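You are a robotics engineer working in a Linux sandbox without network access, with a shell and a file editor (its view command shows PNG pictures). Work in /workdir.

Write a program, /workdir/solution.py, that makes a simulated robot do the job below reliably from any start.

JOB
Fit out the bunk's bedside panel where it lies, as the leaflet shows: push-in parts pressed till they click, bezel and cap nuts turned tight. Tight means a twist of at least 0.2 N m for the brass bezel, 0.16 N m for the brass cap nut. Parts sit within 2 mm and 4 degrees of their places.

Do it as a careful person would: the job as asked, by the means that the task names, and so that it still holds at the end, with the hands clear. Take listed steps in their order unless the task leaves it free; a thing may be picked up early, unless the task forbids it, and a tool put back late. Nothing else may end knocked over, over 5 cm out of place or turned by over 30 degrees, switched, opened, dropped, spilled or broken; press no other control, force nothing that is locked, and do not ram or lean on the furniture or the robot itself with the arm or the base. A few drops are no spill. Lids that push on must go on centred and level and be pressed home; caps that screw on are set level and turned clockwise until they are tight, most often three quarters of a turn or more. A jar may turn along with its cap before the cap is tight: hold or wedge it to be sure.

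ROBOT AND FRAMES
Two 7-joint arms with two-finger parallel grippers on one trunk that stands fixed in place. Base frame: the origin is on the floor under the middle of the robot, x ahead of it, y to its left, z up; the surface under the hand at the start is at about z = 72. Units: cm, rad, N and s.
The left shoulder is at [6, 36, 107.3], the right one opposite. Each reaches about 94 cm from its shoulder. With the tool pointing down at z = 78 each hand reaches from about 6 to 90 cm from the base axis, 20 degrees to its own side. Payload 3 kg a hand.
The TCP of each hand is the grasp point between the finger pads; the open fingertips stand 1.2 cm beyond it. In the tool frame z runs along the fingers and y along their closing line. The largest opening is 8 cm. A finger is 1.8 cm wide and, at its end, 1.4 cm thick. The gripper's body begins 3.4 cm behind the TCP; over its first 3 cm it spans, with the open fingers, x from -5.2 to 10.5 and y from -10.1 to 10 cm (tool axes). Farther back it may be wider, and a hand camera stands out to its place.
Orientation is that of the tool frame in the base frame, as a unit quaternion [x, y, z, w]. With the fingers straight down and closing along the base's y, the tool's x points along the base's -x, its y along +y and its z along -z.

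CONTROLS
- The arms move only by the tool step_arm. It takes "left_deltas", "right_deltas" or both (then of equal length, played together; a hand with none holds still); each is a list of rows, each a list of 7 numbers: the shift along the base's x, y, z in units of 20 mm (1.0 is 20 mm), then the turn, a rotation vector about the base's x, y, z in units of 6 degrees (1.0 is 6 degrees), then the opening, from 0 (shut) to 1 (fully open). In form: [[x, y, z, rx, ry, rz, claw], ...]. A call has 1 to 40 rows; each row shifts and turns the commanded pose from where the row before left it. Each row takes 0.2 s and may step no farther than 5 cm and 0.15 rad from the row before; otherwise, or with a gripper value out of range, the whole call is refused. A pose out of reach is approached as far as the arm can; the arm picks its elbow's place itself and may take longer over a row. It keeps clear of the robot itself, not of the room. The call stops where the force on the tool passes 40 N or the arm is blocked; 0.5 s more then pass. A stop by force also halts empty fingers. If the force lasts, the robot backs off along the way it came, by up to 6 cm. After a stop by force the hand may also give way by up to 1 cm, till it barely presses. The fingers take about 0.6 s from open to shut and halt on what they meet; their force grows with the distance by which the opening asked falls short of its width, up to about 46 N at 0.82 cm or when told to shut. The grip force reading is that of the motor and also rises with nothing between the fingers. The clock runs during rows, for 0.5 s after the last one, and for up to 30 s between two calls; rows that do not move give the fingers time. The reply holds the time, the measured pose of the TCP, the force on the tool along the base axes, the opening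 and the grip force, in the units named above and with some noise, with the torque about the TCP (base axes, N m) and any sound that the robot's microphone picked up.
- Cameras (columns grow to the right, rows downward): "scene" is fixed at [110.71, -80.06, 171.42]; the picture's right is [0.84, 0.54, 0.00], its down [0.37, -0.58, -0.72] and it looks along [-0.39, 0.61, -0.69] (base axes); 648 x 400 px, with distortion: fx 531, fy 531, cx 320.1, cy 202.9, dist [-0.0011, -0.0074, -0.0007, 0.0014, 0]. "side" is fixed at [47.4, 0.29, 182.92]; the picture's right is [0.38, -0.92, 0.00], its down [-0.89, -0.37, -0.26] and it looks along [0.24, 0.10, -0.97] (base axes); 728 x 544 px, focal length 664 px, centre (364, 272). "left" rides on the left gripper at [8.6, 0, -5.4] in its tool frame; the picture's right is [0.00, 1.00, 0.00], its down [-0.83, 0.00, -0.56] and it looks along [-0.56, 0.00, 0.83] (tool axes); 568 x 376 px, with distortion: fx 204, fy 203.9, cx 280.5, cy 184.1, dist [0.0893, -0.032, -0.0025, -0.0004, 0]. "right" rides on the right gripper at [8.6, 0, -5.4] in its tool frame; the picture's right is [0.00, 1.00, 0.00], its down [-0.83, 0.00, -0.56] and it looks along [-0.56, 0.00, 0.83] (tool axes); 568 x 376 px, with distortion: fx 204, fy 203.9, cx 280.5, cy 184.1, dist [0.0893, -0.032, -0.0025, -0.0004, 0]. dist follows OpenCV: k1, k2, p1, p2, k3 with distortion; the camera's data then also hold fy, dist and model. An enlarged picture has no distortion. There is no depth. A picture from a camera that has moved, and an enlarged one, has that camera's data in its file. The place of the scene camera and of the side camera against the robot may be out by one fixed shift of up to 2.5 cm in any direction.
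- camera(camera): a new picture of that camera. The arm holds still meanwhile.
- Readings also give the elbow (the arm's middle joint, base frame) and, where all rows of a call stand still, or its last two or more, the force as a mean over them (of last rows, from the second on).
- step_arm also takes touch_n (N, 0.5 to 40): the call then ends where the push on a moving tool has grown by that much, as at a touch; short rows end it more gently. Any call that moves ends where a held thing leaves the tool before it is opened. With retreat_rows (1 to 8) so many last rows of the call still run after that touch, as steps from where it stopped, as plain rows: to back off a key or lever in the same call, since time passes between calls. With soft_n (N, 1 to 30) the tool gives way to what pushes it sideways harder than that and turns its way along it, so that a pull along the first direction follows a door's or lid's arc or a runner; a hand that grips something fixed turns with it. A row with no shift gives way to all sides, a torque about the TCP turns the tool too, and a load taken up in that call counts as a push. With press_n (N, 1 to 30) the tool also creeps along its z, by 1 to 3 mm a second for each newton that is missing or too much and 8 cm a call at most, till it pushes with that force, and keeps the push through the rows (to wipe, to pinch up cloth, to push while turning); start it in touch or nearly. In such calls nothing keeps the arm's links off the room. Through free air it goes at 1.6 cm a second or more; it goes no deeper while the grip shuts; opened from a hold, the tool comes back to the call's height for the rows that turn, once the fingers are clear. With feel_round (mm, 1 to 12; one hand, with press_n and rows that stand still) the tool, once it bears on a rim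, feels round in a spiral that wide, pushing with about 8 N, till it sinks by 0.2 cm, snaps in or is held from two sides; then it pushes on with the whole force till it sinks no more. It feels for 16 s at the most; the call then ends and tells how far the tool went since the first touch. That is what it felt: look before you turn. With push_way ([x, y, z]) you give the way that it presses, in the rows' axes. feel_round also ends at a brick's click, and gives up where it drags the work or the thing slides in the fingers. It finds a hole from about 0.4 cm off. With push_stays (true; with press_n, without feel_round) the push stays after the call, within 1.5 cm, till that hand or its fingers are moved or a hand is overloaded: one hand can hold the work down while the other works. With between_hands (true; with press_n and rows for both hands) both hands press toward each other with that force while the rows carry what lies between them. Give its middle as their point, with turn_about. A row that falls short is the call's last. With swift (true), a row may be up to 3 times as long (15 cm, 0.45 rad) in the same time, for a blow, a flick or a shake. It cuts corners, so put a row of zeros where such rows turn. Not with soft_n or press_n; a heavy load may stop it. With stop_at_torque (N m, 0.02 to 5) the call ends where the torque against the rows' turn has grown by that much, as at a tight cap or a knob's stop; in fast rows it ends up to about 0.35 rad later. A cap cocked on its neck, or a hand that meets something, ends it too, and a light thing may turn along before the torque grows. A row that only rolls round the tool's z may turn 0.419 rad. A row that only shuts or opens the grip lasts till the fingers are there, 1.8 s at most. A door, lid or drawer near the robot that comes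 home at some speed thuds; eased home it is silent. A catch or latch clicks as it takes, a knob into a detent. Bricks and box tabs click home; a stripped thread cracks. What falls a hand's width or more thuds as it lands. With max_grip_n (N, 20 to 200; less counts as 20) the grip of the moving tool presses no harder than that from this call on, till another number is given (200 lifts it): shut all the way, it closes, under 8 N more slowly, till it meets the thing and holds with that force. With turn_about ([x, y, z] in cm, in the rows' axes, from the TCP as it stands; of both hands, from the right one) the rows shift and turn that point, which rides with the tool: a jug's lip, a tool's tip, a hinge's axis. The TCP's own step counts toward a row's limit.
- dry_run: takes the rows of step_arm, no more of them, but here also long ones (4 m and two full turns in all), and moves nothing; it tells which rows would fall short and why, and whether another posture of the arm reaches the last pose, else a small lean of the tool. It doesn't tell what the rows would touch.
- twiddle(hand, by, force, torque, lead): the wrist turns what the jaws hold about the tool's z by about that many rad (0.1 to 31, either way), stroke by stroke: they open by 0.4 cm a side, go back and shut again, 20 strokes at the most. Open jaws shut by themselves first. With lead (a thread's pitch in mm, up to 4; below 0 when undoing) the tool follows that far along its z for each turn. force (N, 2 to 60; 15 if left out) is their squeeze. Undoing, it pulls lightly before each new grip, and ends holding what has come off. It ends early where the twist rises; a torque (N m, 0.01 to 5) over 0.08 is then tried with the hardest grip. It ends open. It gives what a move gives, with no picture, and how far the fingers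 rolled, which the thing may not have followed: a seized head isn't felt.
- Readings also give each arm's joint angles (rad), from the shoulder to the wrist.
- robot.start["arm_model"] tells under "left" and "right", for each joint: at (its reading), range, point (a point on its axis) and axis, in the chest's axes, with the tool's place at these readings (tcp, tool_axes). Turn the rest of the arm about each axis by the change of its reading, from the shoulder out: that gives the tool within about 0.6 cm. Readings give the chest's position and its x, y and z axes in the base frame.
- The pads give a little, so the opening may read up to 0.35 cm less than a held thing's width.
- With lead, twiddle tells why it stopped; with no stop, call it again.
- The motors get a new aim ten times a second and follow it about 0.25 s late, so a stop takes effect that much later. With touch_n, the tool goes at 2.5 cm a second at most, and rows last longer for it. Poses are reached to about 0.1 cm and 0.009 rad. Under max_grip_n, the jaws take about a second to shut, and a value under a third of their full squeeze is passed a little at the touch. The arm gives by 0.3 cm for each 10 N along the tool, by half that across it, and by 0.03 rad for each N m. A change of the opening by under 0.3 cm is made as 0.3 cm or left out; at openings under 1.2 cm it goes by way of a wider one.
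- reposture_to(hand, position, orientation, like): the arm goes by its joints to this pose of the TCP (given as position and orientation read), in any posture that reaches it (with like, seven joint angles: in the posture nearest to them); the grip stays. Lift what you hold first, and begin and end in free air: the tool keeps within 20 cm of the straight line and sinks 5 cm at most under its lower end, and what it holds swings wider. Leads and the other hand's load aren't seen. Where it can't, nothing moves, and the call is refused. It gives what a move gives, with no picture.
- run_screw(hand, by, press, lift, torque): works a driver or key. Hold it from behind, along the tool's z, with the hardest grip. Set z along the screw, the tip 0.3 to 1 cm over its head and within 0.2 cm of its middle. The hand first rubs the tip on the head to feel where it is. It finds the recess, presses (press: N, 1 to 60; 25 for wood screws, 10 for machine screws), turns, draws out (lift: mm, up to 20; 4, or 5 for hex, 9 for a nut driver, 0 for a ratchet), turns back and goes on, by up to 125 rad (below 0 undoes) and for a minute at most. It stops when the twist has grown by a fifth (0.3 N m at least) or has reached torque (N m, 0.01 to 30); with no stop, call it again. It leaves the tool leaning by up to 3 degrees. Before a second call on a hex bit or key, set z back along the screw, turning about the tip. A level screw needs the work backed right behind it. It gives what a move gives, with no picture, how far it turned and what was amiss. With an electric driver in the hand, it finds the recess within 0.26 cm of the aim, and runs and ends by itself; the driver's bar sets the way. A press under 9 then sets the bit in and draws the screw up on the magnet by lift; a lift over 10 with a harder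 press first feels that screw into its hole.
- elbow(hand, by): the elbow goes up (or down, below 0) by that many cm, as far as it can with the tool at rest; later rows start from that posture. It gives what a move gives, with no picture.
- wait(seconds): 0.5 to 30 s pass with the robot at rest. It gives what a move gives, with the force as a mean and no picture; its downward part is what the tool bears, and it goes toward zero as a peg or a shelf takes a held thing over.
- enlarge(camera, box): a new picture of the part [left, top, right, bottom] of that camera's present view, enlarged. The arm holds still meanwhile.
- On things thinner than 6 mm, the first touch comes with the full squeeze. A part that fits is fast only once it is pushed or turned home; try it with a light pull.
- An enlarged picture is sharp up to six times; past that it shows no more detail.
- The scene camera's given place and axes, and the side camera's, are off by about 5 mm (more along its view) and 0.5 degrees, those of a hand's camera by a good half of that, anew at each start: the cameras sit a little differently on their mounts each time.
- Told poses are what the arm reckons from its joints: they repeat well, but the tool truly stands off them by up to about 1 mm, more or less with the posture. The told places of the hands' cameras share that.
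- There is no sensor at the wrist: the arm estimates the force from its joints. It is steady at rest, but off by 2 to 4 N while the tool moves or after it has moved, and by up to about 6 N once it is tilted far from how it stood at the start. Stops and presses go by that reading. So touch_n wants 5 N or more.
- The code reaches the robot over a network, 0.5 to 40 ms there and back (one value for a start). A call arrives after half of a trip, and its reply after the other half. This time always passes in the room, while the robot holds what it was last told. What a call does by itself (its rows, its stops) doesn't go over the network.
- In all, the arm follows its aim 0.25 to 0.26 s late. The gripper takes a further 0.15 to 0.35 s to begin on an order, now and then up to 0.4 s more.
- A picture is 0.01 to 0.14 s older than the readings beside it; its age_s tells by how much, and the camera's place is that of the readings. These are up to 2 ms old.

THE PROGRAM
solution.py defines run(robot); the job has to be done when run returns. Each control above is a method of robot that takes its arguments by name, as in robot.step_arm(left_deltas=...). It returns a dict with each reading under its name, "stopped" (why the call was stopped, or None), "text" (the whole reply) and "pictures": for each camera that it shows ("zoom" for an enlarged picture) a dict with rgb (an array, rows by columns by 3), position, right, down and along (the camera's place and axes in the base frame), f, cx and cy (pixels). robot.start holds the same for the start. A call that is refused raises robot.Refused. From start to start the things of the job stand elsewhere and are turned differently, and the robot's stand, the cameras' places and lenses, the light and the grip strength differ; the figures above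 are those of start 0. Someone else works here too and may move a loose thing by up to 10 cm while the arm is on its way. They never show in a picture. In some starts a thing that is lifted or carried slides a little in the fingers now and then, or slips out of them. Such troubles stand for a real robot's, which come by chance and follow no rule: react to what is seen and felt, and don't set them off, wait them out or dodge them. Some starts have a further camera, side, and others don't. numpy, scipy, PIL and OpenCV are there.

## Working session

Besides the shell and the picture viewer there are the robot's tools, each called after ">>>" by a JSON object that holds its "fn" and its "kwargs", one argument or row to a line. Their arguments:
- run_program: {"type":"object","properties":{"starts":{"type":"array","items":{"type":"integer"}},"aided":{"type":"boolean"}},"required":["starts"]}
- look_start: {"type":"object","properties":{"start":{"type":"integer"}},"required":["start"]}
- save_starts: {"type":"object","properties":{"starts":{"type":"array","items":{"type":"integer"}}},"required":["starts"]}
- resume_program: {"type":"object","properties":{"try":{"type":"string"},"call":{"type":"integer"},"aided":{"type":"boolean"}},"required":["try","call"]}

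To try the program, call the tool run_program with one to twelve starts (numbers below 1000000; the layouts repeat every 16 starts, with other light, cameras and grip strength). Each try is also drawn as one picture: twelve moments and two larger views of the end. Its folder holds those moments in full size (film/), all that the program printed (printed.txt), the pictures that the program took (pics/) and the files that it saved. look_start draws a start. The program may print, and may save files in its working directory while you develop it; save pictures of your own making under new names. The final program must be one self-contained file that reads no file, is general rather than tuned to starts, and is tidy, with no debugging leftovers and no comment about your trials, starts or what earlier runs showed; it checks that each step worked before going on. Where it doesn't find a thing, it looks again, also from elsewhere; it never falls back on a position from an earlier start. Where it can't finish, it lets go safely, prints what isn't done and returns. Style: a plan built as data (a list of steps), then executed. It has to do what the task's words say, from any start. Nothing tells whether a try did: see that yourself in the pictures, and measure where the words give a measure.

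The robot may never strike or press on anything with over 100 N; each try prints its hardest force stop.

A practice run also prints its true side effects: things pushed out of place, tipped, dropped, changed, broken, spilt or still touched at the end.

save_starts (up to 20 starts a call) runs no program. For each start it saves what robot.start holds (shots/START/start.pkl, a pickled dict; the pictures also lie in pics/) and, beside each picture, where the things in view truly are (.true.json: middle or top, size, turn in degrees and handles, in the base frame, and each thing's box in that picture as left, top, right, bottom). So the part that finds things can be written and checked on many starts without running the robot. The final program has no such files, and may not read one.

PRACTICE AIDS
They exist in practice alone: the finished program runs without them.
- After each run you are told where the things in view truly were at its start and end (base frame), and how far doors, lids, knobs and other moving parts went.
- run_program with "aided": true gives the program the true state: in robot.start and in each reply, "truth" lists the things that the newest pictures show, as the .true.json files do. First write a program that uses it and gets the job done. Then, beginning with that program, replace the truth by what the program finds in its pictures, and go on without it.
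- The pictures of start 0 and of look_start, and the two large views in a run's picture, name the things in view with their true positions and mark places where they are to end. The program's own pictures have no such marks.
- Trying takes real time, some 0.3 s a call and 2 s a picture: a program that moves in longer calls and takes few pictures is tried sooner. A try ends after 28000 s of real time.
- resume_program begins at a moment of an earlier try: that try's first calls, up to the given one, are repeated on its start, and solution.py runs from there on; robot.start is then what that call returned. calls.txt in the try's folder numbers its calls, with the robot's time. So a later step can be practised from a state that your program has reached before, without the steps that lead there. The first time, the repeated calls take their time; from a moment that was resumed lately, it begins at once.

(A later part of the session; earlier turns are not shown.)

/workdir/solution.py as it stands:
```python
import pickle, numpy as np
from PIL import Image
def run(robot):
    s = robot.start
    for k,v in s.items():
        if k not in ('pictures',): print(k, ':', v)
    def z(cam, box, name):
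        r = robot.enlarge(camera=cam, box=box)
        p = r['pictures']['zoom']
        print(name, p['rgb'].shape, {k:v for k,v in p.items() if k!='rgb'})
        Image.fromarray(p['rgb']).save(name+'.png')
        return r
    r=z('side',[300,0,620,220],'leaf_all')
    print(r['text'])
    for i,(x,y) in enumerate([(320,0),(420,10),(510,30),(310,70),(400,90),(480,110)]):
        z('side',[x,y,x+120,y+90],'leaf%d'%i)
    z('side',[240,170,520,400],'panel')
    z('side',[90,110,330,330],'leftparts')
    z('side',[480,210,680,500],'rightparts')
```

View /tmp/sides0.png

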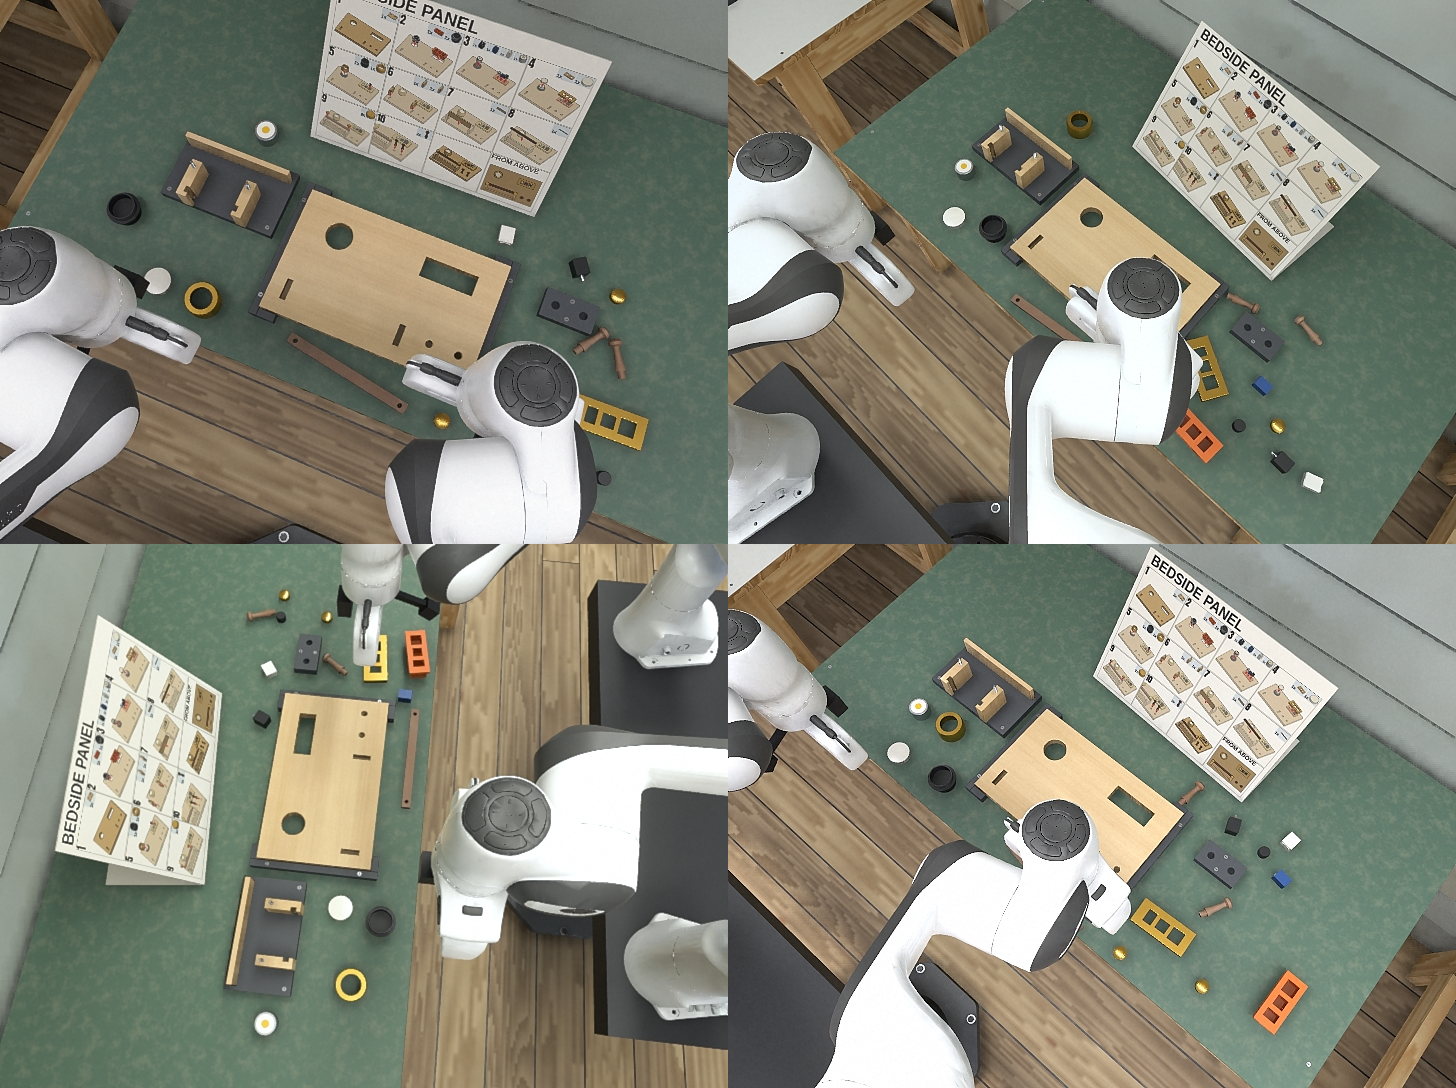

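View /tmp/sides1.png

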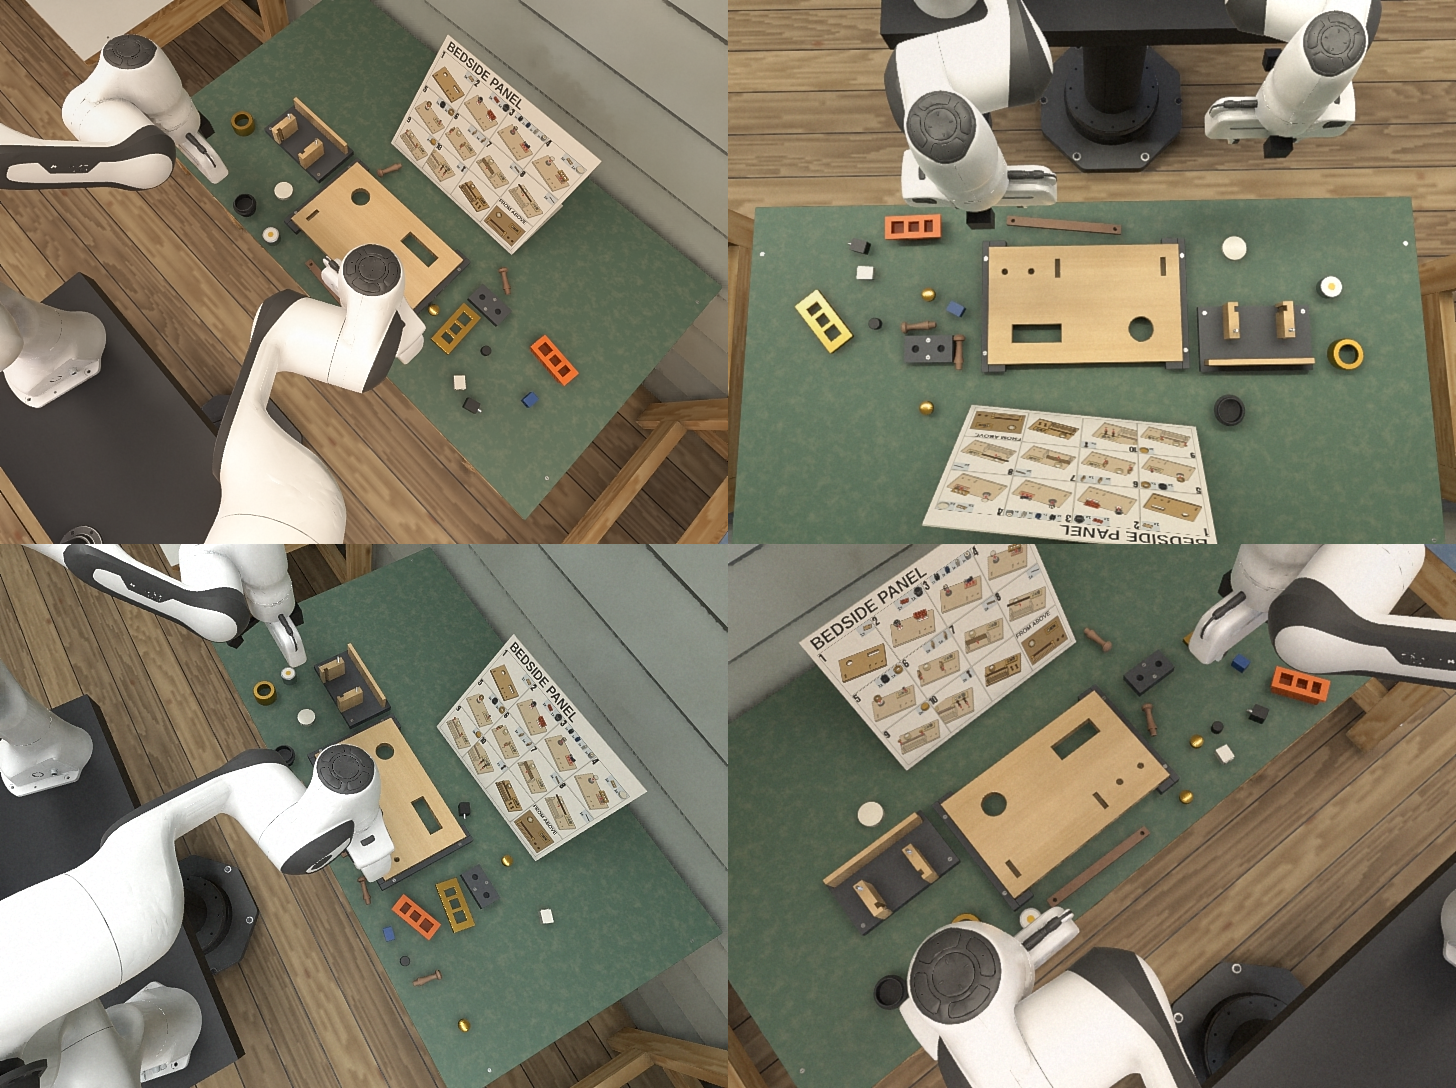

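View /tmp/sides2.png

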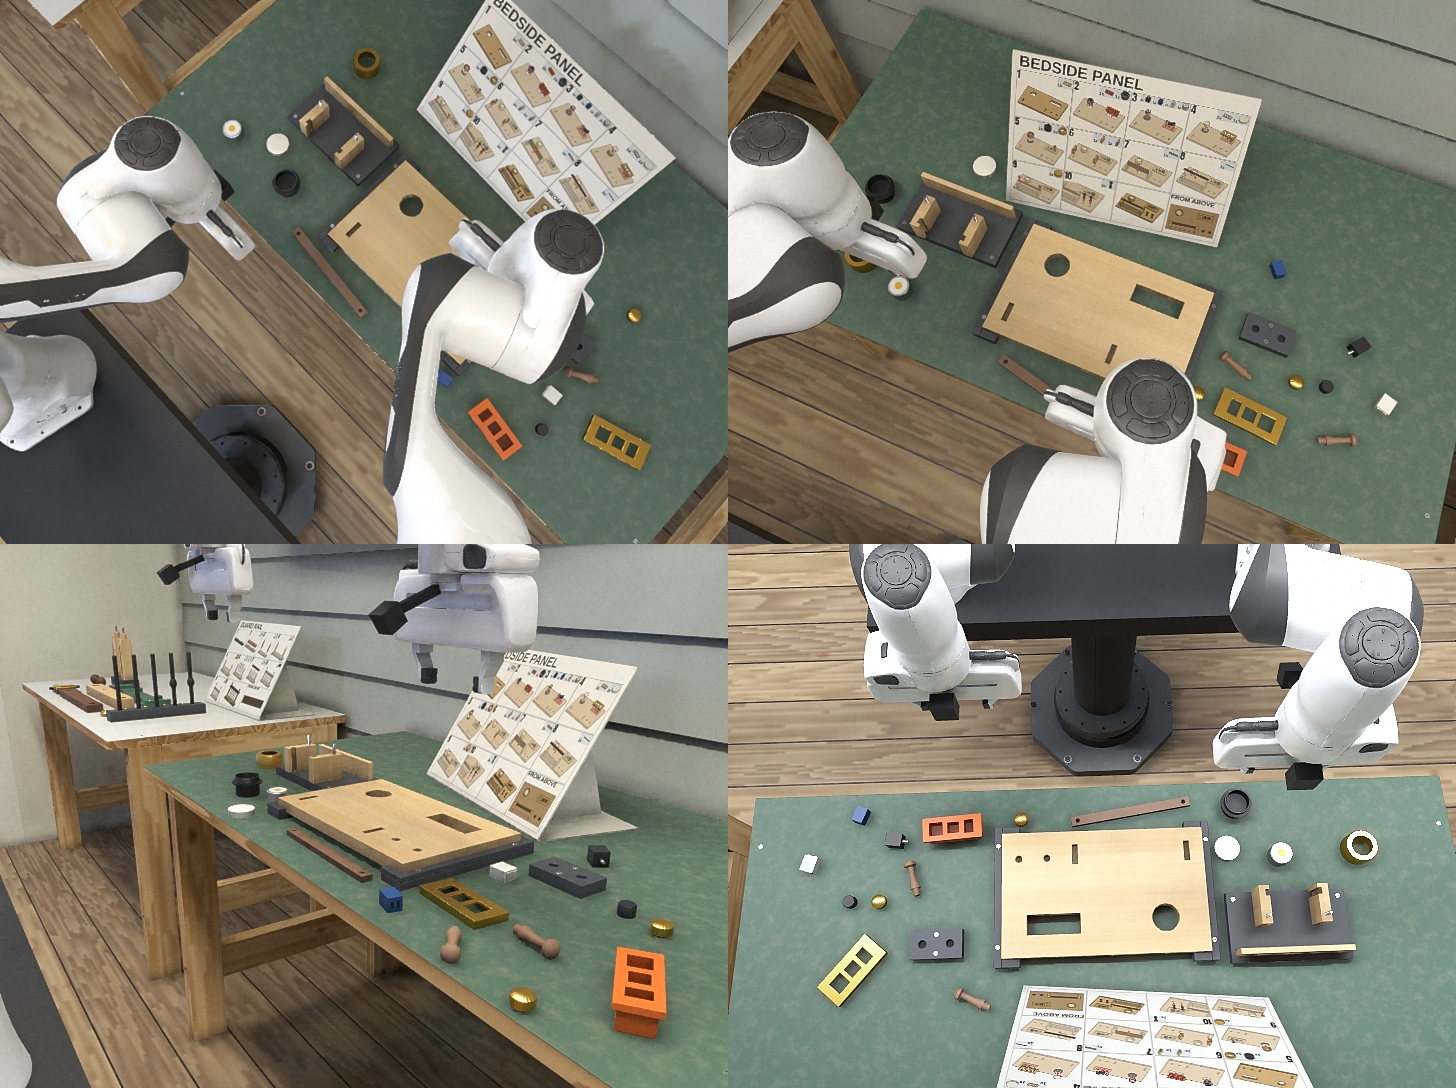

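View /tmp/sides3.png

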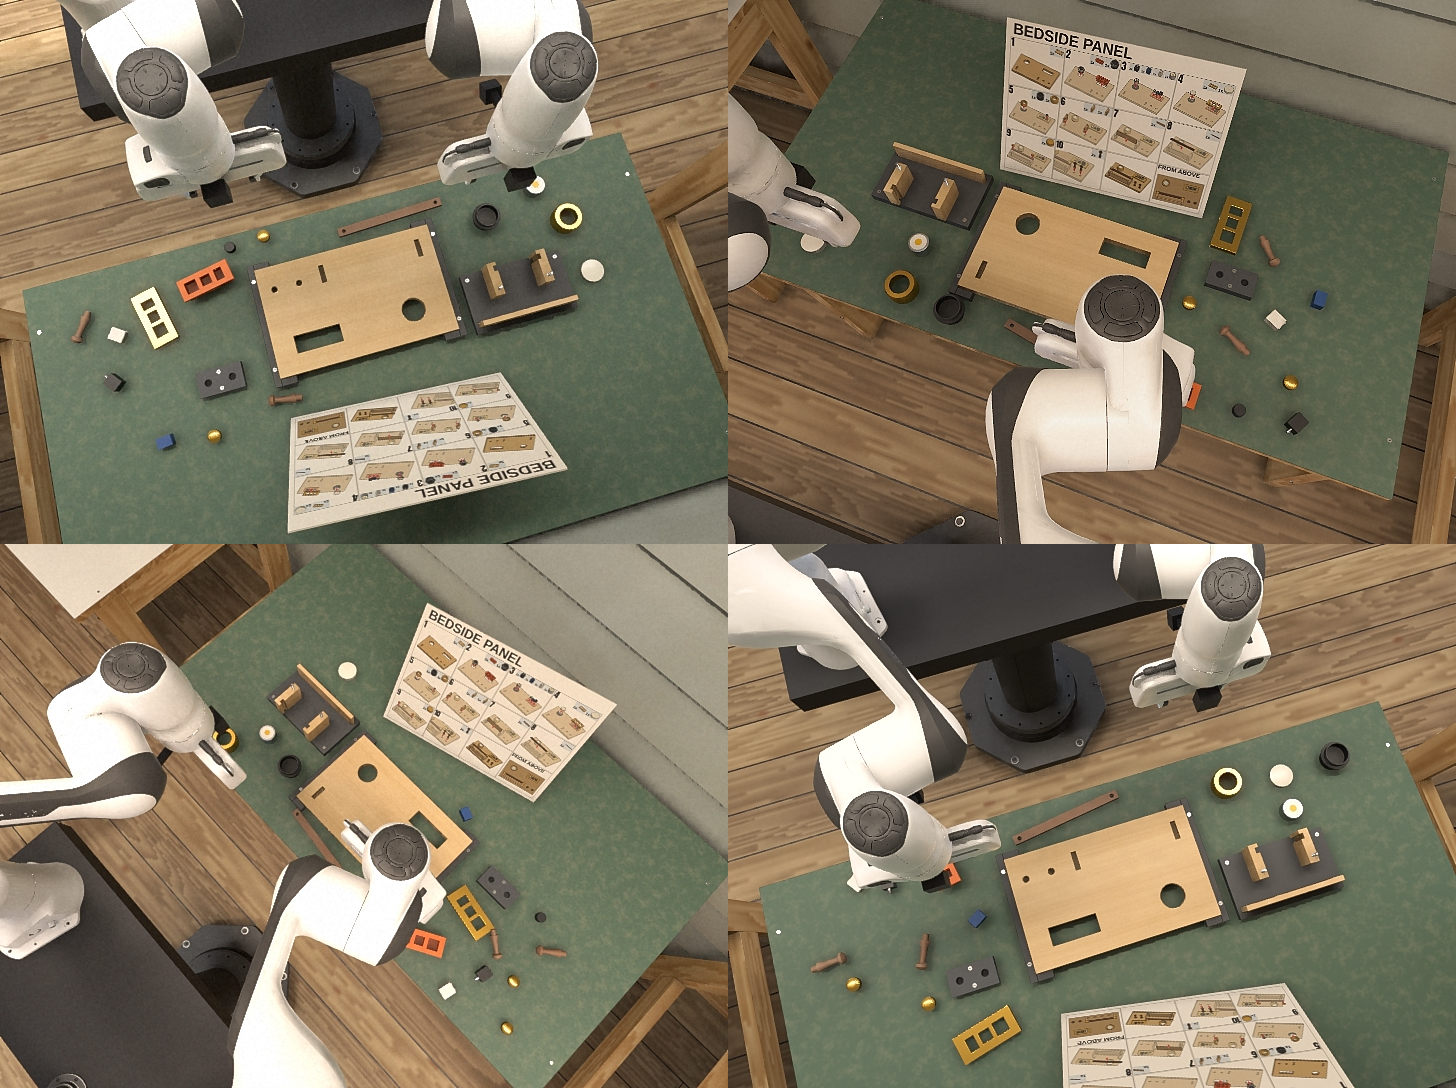

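```bash
mkdir -p /workdir/dev && cd /workdir && mv dev_starts*.py dev/ && cat > dev/xlib.py <<'EOF'
import pickle, time, numpy as np, cv2
from PIL import Image
from scipy.spatial.transform import Rotation as Rot
R0 = np.diag([-1., 1., -1.])
def Rz(a): return Rot.from_euler('z', a, degrees=True).as_matrix()
def Ry(a): return Rot.from_euler('y', a, degrees=True).as_matrix()
def Rx(a): return Rot.from_euler('x', a, degrees=True).as_matrix()
def down(yaw=0, tilt=0): return Rz(yaw) @ Ry(-tilt) @ R0   # tilt>0: camera side low
CAMP = np.array([8.6, 0, -5.4])
class X:
    def __init__(s, robot):
        s.r = robot; s.last = robot.start; s.open = {h: s.last[h+'_gripper_width']/8 for h in ('left','right')}; s.shots = {}; s.n=0
    def pose(s, h):
        return np.array(s.last[h+'_position'], float), Rot.from_quat(s.last[h+'_orientation']).as_matrix()
    def call(s, name, **k):
        r = getattr(s.r, name)(**k); s.n+=1
        if 'left_position' in r or 'right_position' in r: s.last = {**s.last, **r}
        return r
    def rows(s, h, p, R, op, step, turn=0.14):
        p0, R0_ = s.pose(h)
        d = np.zeros(3) if p is None else np.array(p, float) - p0
        w = np.zeros(3) if R is None else Rot.from_matrix(R @ R0_.T).as_rotvec()
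        n = int(max(1, np.ceil(np.linalg.norm(d)/step), np.ceil(np.linalg.norm(w)/turn)))
        return [[*(d/n/2), *(np.degrees(w)/n/6), op]]*n
    def move(s, h, p=None, R=None, op=None, step=3.0, hold=0, verbose=False, **k):
        if op is not None: s.open[h] = op/8
        rows = s.rows(h, p, R, s.open[h], step) + [[0]*6+[s.open[h]]]*hold
        rows = [[float(v) for v in r] for r in rows]
        for i in range(0, len(rows), 40):
            r = s.call('step_arm', **{h+'_deltas': rows[i:i+40]}, **k)
            if r['stopped']: print('STOP', r['stopped']); break
        if verbose: print(r['text'])
        q, Q = s.pose(h)
        if p is not None and (verbose or np.linalg.norm(q-p) > 0.3): print('  pos err', h, np.round(q-p, 2))
        return r
    def grip(s, h, op, hold=3, **k):
        return s.move(h, op=op, hold=hold, **k)
    def proj(s, c, P):
        d = np.array(P, float) - c['position']
        x, y, z = d @ c['right'], d @ c['down'], d @ c['along']
        x, y = x/z, y/z
        if 'dist' in c:
            k1,k2,p1,p2,k3 = c['dist']; r2 = x*x+y*y; g = 1+k1*r2+k2*r2*r2
            x, y = x*g+2*p1*x*y+p2*(r2+2*x*x), y*g+p1*(r2+2*y*y)+2*p2*x*y
        return np.array([c['f']*x+c['cx'], c.get('fy', c['f'])*y+c['cy']]), z
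    def cam(s, name):
        c = dict(s.r.start['pictures'][name])
        if name in ('left','right'):
            p, R = s.pose(name)
            c.update(position=p+R@CAMP, right=R@[0,1,0], down=R@np.array([-.8276,0,-.5614]), along=R@np.array([-.5614,0,.8276]))
        return c
    def keep(s, name, pic, cam):
        d = dict(pic); d['cam']=cam
        for h in ('left','right'):
            d[h+'_pose'] = s.pose(h); d[h+'_w'] = s.last[h+'_gripper_width']; d[h+'_q']=s.last[h+'_joint angles']
        Image.fromarray(pic['rgb']).save(name+'.png')
        d.pop('rgb')
        pickle.dump(d, open(name+'.pkl','wb'))
    def photo(s, cam, name):
        r = s.call('camera', camera=cam); s.keep(name, r['pictures'][cam], cam); return r
    def zoom(s, cam, P, rad, name):
        c = s.cam(cam); (u, v), z = s.proj(c, P)
        H, W = c['rgb'].shape[:2]
        hh = max(H/12, c['f']*rad/z); hw = hh*W/H
        hh=min(hh,H/2); hw=min(hw,W/2)
        u=np.clip(u,hw,W-hw); v=np.clip(v,hh,H-hh)
        box = [int(round(t)) for t in (u-hw, v-hh, u+hw, v+hh)]
        r = s.call('enlarge', camera=cam, box=box); s.keep(name, r['pictures']['zoom'], cam); return r
    def look(s, h, P, yaw=0, back=6, up=9, tilt=0):
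        R = down(yaw, tilt)
        camp = np.array(P, float) + Rz(yaw) @ [-back, 0, 0] + [0, 0, up+5.4]
        return s.move(h, camp - R @ CAMP, R)
EOF
cat > dev/e1.py <<'EOF'
def run(robot):
    x = X(robot)
    T = {}
    for t in robot.start['truth']: T.setdefault(t['name'], t)
    t0=time.time()
    r = x.move('left', [60,36,95], down(0), verbose=True); print(r.keys(), list(r['pictures']), time.time()-t0)
    r = x.move('right', [60,-30,95], down(0), verbose=True)
    t0=time.time(); r=x.photo('left','L_wide'); print(r.keys(), r['text'], time.time()-t0)
    t0=time.time(); r=x.call('enlarge', camera='left', box=[0,0,568,376]); x.keep('L_full', r['pictures']['zoom'],'left'); print(r.keys(), r['text'], time.time()-t0, r['pictures']['zoom']['rgb'].shape)
    r=x.call('enlarge', camera='left', box=[200,100,260,200]); x.keep('L_tall', r['pictures']['zoom'],'left'); print(r['text'], r['pictures']['zoom']['rgb'].shape, r['pictures']['zoom']['f'])
    for n,rad in (('light can',4),('brass bezel',4),('opal lens',3),('lamp module',3)):
        P=T[n]['centre']
        x.move('left', [*x.pose('left')[0][:2], 92])
        x.look('left', P, 0, 0, 12); x.zoom('left', P, rad, n.replace(' ','_')+'_top')
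        x.look('left', P, 0, 16, 6 if n!='lamp module' else 12); x.zoom('left', P, rad, n.replace(' ','_')+'_side')
    x.move('left', [*x.pose('left')[0][:2], 95])
    for n,rad in (('left ledge bracket',6),('right ledge bracket',6)):
        P=T[n]['centre']
        x.look('left', P, 0, 0, 14); x.zoom('left', P, rad, n.replace(' ','_')+'_top')
        x.look('left', P, 60 if n[0]=='l' else -60, 16, 10); x.zoom('left', P, rad, n.replace(' ','_')+'_side')
    x.move('left', [55,36,98], down(0))
    for n,rad in (('mounting frame',5),('switch cover',5),('rocker insert',2.2),('charging insert',2.2),('dimmer insert',2.5),('dimmer knob',2),('brass cap nut',2)):
        P=T[n]['centre']
        x.look('right', P, 0, 0 if P[0]<80 else 5, 10); x.zoom('right', P, rad, n.replace(' ','_')+'_top')
        x.look('right', P, 0, 16, 6); x.zoom('right', P, rad, n.replace(' ','_')+'_side')
EOF
cat dev/xlib.py dev/e1.py > solution.py
```

```text
(no output)
```

>>> {"fn": "run_program", "kwargs": {
  "starts": [0],
  "aided": true
}}

```text
start 0: the program ran to its end; ended at 69 s after 63 calls; force stops 0; side effects: none; picture: runs/003_start0/film.png
truly, at the start (base frame, cm): opal lens middle [58.6, 42.6, 72.6], turned -104.0 degrees; ledge board middle [83.4, 38.5, 74.9], turned -90.0 degrees; book bar middle [56.7, 7.1, 72.5], turned 81.0 degrees; light can middle [67.7, 53.1, 73.9], turned -85.0 degrees; lamp module middle [90.2, 36.6, 73.4], turned 118.0 degrees; brass bezel middle [58.5, 33.9, 73.5], turned -46.0 degrees; mounting frame middle [63.4, -19.8, 73.7], turned 95.0 degrees; rocker insert middle [88.7, -9.1, 72.8], turned 8.0 degrees; charging insert middle [56.7, -28.8, 73.0], turned 135.0 degrees; dimmer insert middle [87.4, -22.7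, 73.2], turned 33.0 degrees; switch cover middle [65.4, -34.6, 72.6], turned -88.0 degrees; dimmer knob middle [56.8, -36.3, 72.8], turned 116.0 degrees; left ledge bracket middle [75.9, 43.5, 76.7], turned -90.0 degrees; brass cap nut middle [85.6, -29.9, 72.9], turned 103.0 degrees; right ledge bracket middle [75.9, 33.5, 76.7], turned -90.0 degrees; brass cap nut middle [55.3, -9.9, 72.9], turned 173.0 degrees
truly, at the end (base frame, cm): opal lens middle [58.6, 42.6, 72.6], turned -104.0 degrees; ledge board middle [83.4, 38.5, 74.9], turned -90.0 degrees; book bar middle [56.7, 7.1, 72.5], turned 81.0 degrees; light can middle [67.7, 53.1, 73.9], turned -85.0 degrees; lamp module middle [90.2, 36.6, 73.4], turned 118.0 degrees; brass bezel middle [58.5, 33.9, 73.5], turned -46.0 degrees; mounting frame middle [55.8, -20.3, 73.7], turned 92.0 degrees; rocker insert middle [88.7, -9.1, 72.8], turned 8.0 degrees; charging insert middle [56.7, -28.8, 73.0], turned 135.0 degrees; dimmer insert middle [87.4, -22.7, 73.2], turned 33.0 degrees; switch cover middle [65.4, -34.6, 72.6], turned -88.0 degrees; dimmer knob middle [56.8, -36.3, 72.8], turned 116.0 degrees; left ledge bracket middle [75.9, 43.5, 76.7], turned -90.0 degrees; brass cap nut middle [85.6, -29.9, 72.9], turned 103.0 degrees; right ledge bracket middle [75.9, 33.5, 76.7], turned -90.0 degrees; brass cap nut middle [55.3, -9.9, 72.9], turned 173.0 degrees
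02, -0.32, 0.14]
left_gripper_width: 8.0
left_grasp_force: 0.0
left_joint angles: [-0.04, 0.14, 0.04, 2.229, -0.007, 0.775, 0.003]
left_elbow: [18.58, 36.21, 137.4]
right_position: [57.24, -11.24, 97.61]
right_orientation: [0.0, 1.0, 0.0, 0.001]
right_contact_force: [1.9, 1.5, -1.3]
right_wrist_torque: [-0.1, 0.16, -0.01]
right_gripper_width: 8.0
right_grasp_force: 0.1
right_joint angles: [0.386, 0.175, 0.066, 2.107, -0.016, 0.862, 0.463]
right_elbow: [18.4, -30.4, 136.99]
left joints allow a turn about the tool's z of: [3.665, -2.094]
chest position: [-0.02, -0.01, 107.3]
chest axes: [[1.0, 0.0, 0.0002], [0.0, 1.0, 0.0001], [-0.0002, -0.0001, 1.0]]
  pos err left [0.04 0.02 0.02]
dict_keys(['stopped', 'text', 'clock', 'left_position', 'left_orientation', 'left_contact_force', 'left_wrist_torque', 'left_gripper_width', 'left_grasp_force', 'left_joint angles', 'left_elbow', 'right_position', 'right_orientation', 'right_contact_force', 'right_wrist_torque', 'right_gripper_width', 'right_grasp_force', 'right_joint angles', 'right_elbow', "left joints allow a turn about the tool's z of", 'chest position', 'chest axes', 'truth', 'pictures']) [] 1.1908481121063232
clock: 3.5
left_position: [59.99, 36.01, 94.99]
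left_orientation: [0.0, 1.0, 0.0, 0.0]
left_contact_force: [-3.7, -0.6, 1.2]
left_wrist_torque: [-0.03, -0.29, -0.01]
left_gripper_width: 8.0
left_grasp_force: 0.0
left_joint angles: [-0.038, 0.138, 0.04, 2.232, -0.007, 0.771, 0.005]
left_elbow: [18.49, 36.21, 137.49]
right_position: [59.95, -30.03, 95.04]
right_orientation: [0.0, 1.0, 0.001, 0.0]
right_contact_force: [0.5, 2.2, -0.4]
right_wrist_torque: [-0.18, -0.06, 0.09]
right_gripper_width: 8.0
right_grasp_force: 0.1
right_joint angles: [0.176, 0.145, -0.068, 2.222, 0.017, 0.775, 0.098]
right_elbow: [18.6, -34.3, 137.39]
right joints allow a turn about the tool's z of: [1.92, -3.84]
chest position: [-0.01, 0.01, 107.3]
chest axes: [[1.0, 0.0, 0.0001], [0.0, 1.0, -0.0001], [-0.0001, 0.0001, 1.0]]
  pos err right [-0.05 -0.03  0.04]
dict_keys(['stopped', 'text', 'taken', 'truth', 'pictures']) taken 0.7047152519226074
dict_keys(['stopped', 'text', '0.97 times; it has an f, cx and cy of its own', 'truth', 'pictures']) 0.97 times; it has an f, cx and cy of its own 0.6215646266937256 (377, 568, 3)
3.82 times; it has an f, cx and cy of its own (377, 568, 3) 778.9
  pos err left [-12.12   1.42   1.69]
  pos err right [-8.48 -6.21 -1.02]
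  pos err right [-5.52 -0.8  -0.62]
  pos err right [-2.84 -0.56 -0.28]
```

```bash
cd /workdir; cat > dev/mont.py <<'EOF'
import sys
from PIL import Image, ImageDraw
out, cols, files = sys.argv[1], int(sys.argv[2]), sys.argv[3:]
ims=[Image.open(f).convert('RGB') for f in files]
w=max(i.width for i in ims); h=max(i.height for i in ims)
W=Image.new('RGB',(w*cols,h*((len(ims)+cols-1)//cols)))
for k,(i,f) in enumerate(zip(ims,files)):
    ImageDraw.Draw(i).text((3,3),f.split('/')[-1],fill=(255,255,0))
    W.paste(i,((k%cols)*w,(k//cols)*h))
W.save(out)
EOF
cd runs/003_start0; cat calls.txt | head -20; python3 ../../dev/mont.py /tmp/a.png 3 L_wide.png L_full.png light_can_top.png light_can_side.png brass_bezel_top.png brass_bezel_side.png opal_lens_side.png lamp_module_top.png lamp_module_side.png;  python3 ../../dev/mont.py /tmp/b.png 3 left_ledge*png right_ledge*png switch*png rocker*png charg*png dimmer_i*png
```

```text
1 1.6 s step_arm
2 3.5 s step_arm
3 3.5 s camera
4 3.6 s enlarge
5 3.7 s enlarge
6 4.5 s step_arm
7 6.8 s step_arm
8 6.8 s enlarge
9 8.7 s step_arm
10 8.7 s enlarge
11 10.3 s step_arm
12 12.4 s step_arm
13 12.4 s enlarge
14 14.3 s step_arm
15 14.3 s enlarge
16 15.9 s step_arm
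17 17.8 s step_arm
18 17.8 s enlarge
19 19.8 s step_arm
20 19.8 s enlarge
```

View /tmp/a.png

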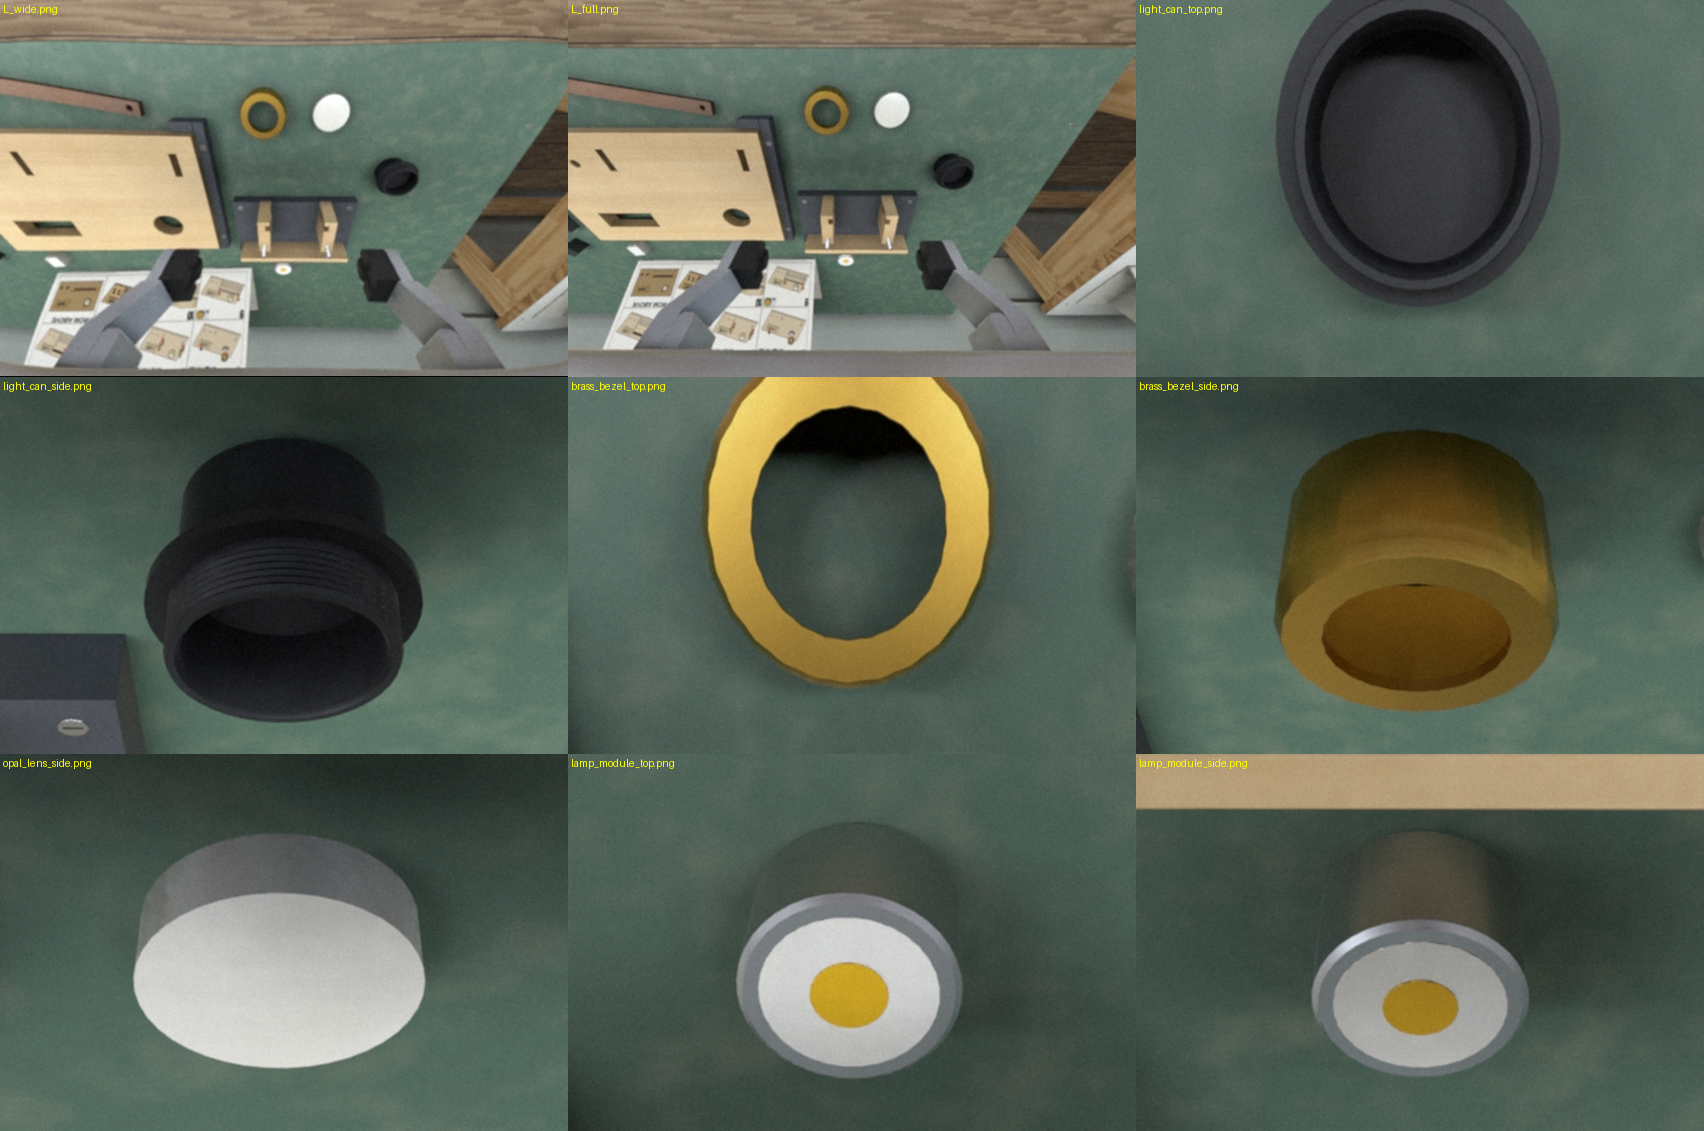

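View /tmp/b.png

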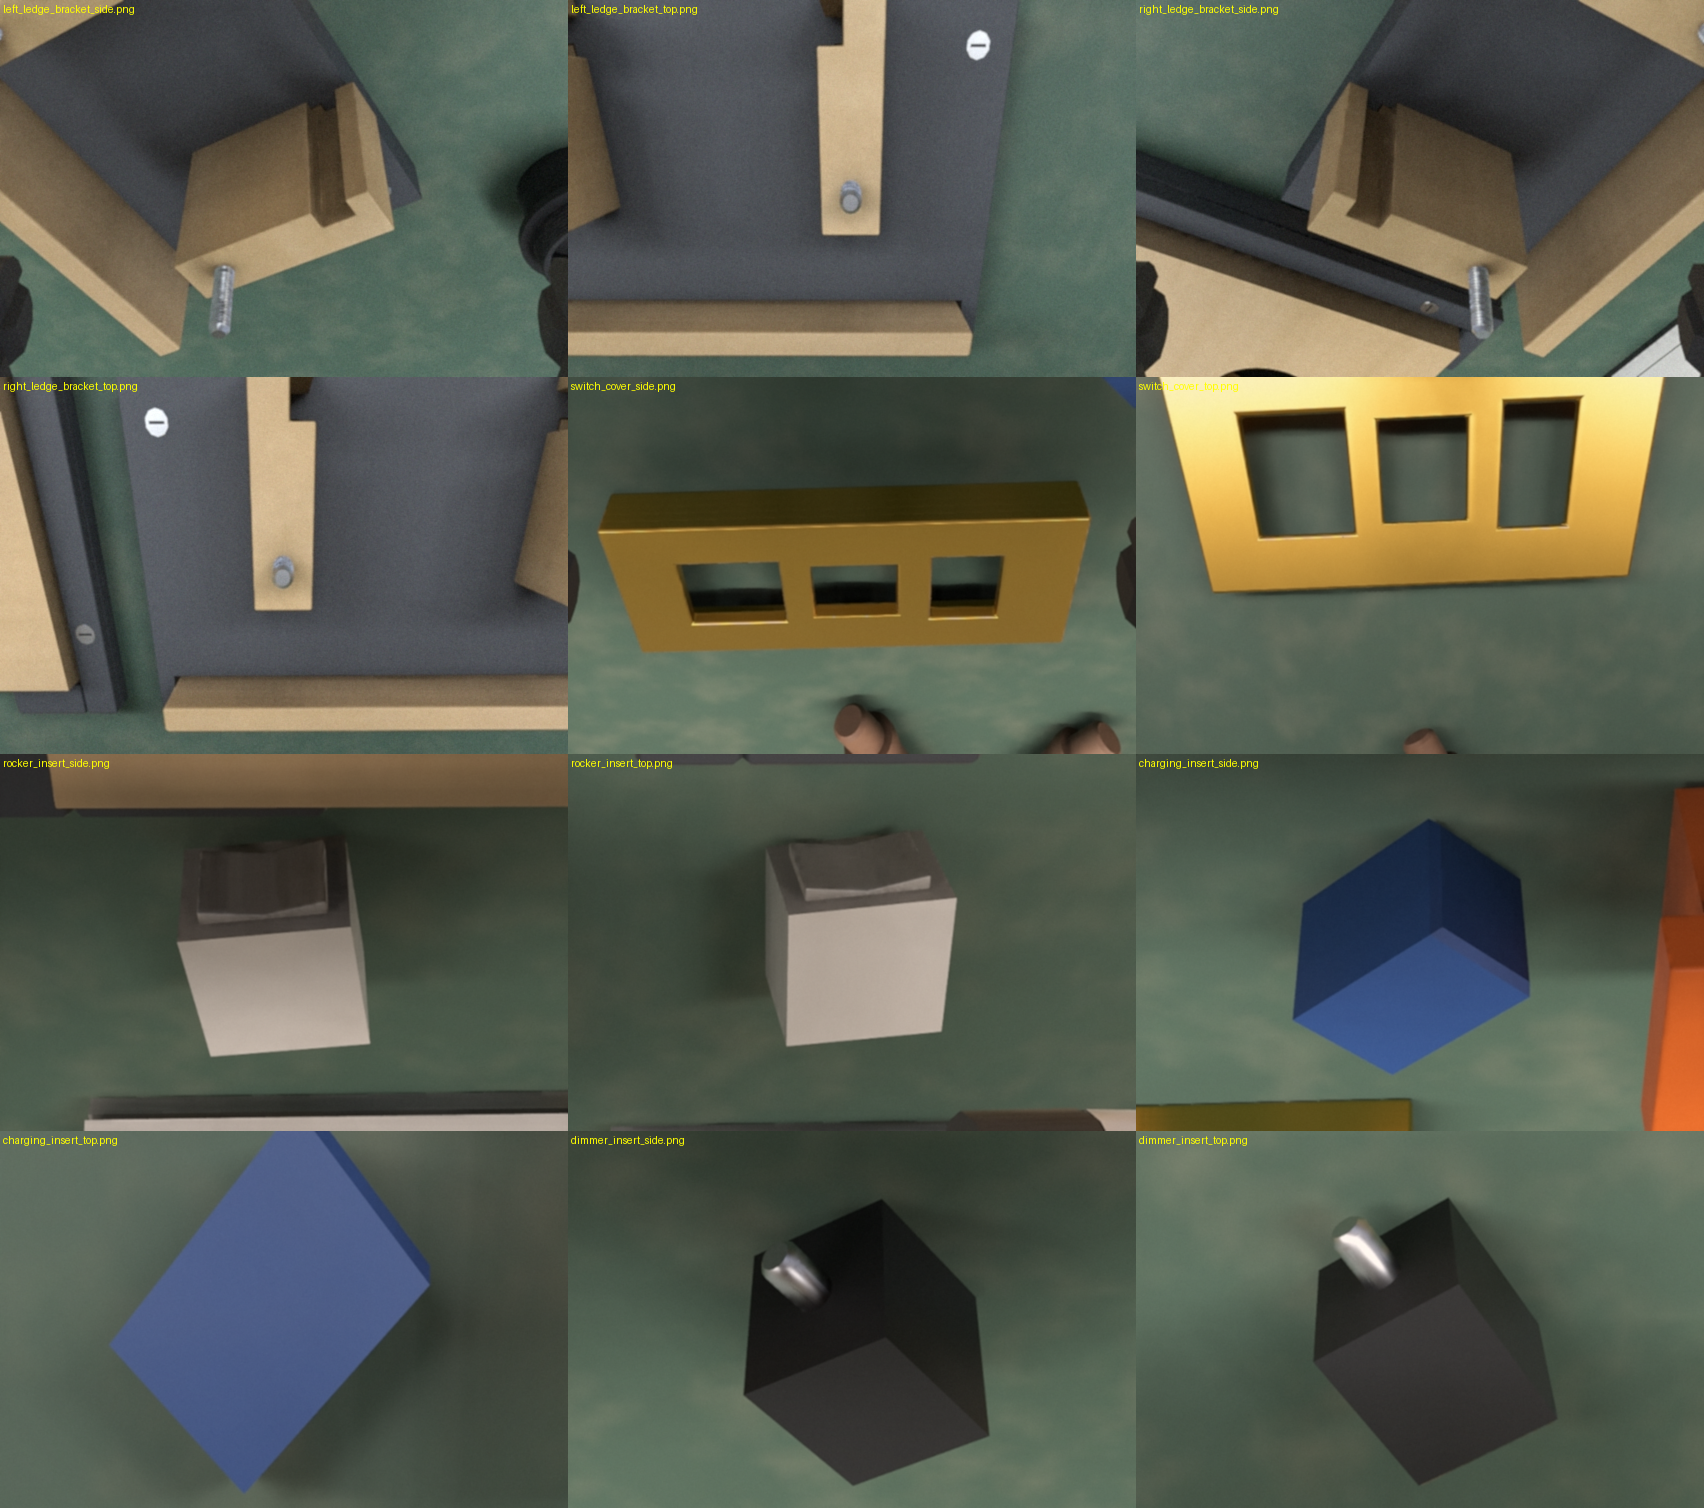

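```bash
cd /workdir/runs/003_start0; python3 ../../dev/mont.py /tmp/a.png 3 mount*png dimmer_k*png brass_cap*png; cd /workdir; cat > dev/kin.py <<'EOF'
import pickle, numpy as np
from scipy.spatial.transform import Rotation as Rot
class Arm:
    def __init__(s, m, chest=(0,0,107.3)):
        s.at=np.array(m['at']); s.lo,s.hi=np.array(m['range']).T
        s.pt=np.array(m['point'])+chest; s.ax=np.array(m['axis']); s.ax/=np.linalg.norm(s.ax,axis=1)[:,None]
        s.tcp=np.array(m['tcp'])+chest; s.R=np.array(m['tool_axes']).T
    def fk(s,q):
        R=np.eye(3); t=np.zeros(3); A=[];P=[]
        Rs=Rot.from_rotvec(s.ax*(q-s.at)[:,None]).as_matrix()
        for i in range(7):
            A.append(R@s.ax[i]); P.append(R@s.pt[i]+t)
            t=t+R@(s.pt[i]-Rs[i]@s.pt[i]); R=R@Rs[i]
        p=R@s.tcp+t; A=np.array(A);P=np.array(P)
        return p,R@s.R,np.vstack([np.cross(A,p-P).T,A.T*20]),P
    def ik(s,p,R,q,it=100):
        q=np.array(q,float)
        for _ in range(it):
            c,C,J,_P=s.fk(q)
            e=np.r_[p-c,20*Rot.from_matrix(R@C.T).as_rotvec()]
            n=np.linalg.norm(e)
            if n<0.01: break
            if n>6: e*=6/n
            q=np.clip(q+J.T@np.linalg.solve(J@J.T+1.0*np.eye(6),e),s.lo,s.hi)
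        return q,n
if __name__=='__main__':
    import sys; sys.path.insert(0,'dev')
    from xlib import *
    d=pickle.load(open('shots/0/start.pkl','rb'))
    A=Arm(d['arm_model']['right'])
    for z in (73,78,82,88,95,102):
        out=[]
        for tilt in (0,5,10,15,20,30,45):
            q=A.at.copy()
            for x in np.arange(70,105,0.25):
                q,n=A.ik(np.array([x,-36,z]),down(0,tilt),q)
                if n>0.05: break
            out.append(x-6.25)
        print(z,out)
    # panel features from the enlarged side picture
    c=dict(position=np.array([47.4,0.29,182.92]),right=np.array([0.3823,-0.924,0]),down=np.array([-0.8934,-0.3696,-0.2553]),along=np.array([0.2359,0.0976,-0.9669]),f=1571.8,cx=326.2,cy=241.3)
    for n,(u,v) in dict(c1=(205,45),c2=(675,228),c3=(78,322),hole=(267,156),s1=(473,205),s2=(598,254),s3=(581,297),s4=(456,249),bl=(142,282),br=(409,390),p1=(480,411),p2=(549,439)).items():
        r=c['along']+c['right']*(u-c['cx'])/c['f']+c['down']*(v-c['cy'])/c['f']
        print(n,np.round(c['position']+r*(75.5-c['position'][2])/r[2],2))
EOF
python3 dev/kin.py
```

```text
73 [np.float64(79.5), np.float64(81.0), np.float64(82.5), np.float64(83.75), np.float64(85.0), np.float64(86.75), np.float64(63.75)]
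78 [np.float64(80.25), np.float64(81.75), np.float64(83.5), np.float64(84.75), np.float64(86.0), np.float64(88.0), np.float64(63.75)]
82 [np.float64(80.5), np.float64(82.25), np.float64(83.75), np.float64(85.25), np.float64(86.75), np.float64(89.0), np.float64(63.75)]
88 [np.float64(80.75), np.float64(82.5), np.float64(84.25), np.float64(85.75), np.float64(87.25), np.float64(89.5), np.float64(92.0)]
95 [np.float64(80.25), np.float64(82.0), np.float64(83.75), np.float64(85.5), np.float64(87.0), np.float64(89.75), np.float64(92.75)]
102 [np.float64(79.0), np.float64(81.0), np.float64(82.75), np.float64(84.75), np.float64(86.25), np.float64(89.5), np.float64(92.75)]
c1 [83.93 24.99 75.5 ]
c2 [ 83.95 -11.33  75.5 ]
c3 [61.61 24.9  75.5 ]
hole [77.83 17.47 75.5 ]
s1 [80.07  2.51 75.5 ]
s2 [80.08 -6.93 75.5 ]
s3 [76.7 -6.9 75.5]
s4 [76.59  2.45 75.5 ]
bl [65.93 21.95 75.5 ]
br [65.99  1.8  75.5 ]
p1 [66.5  -3.24 75.5 ]
p2 [66.51 -8.3  75.5 ]
```

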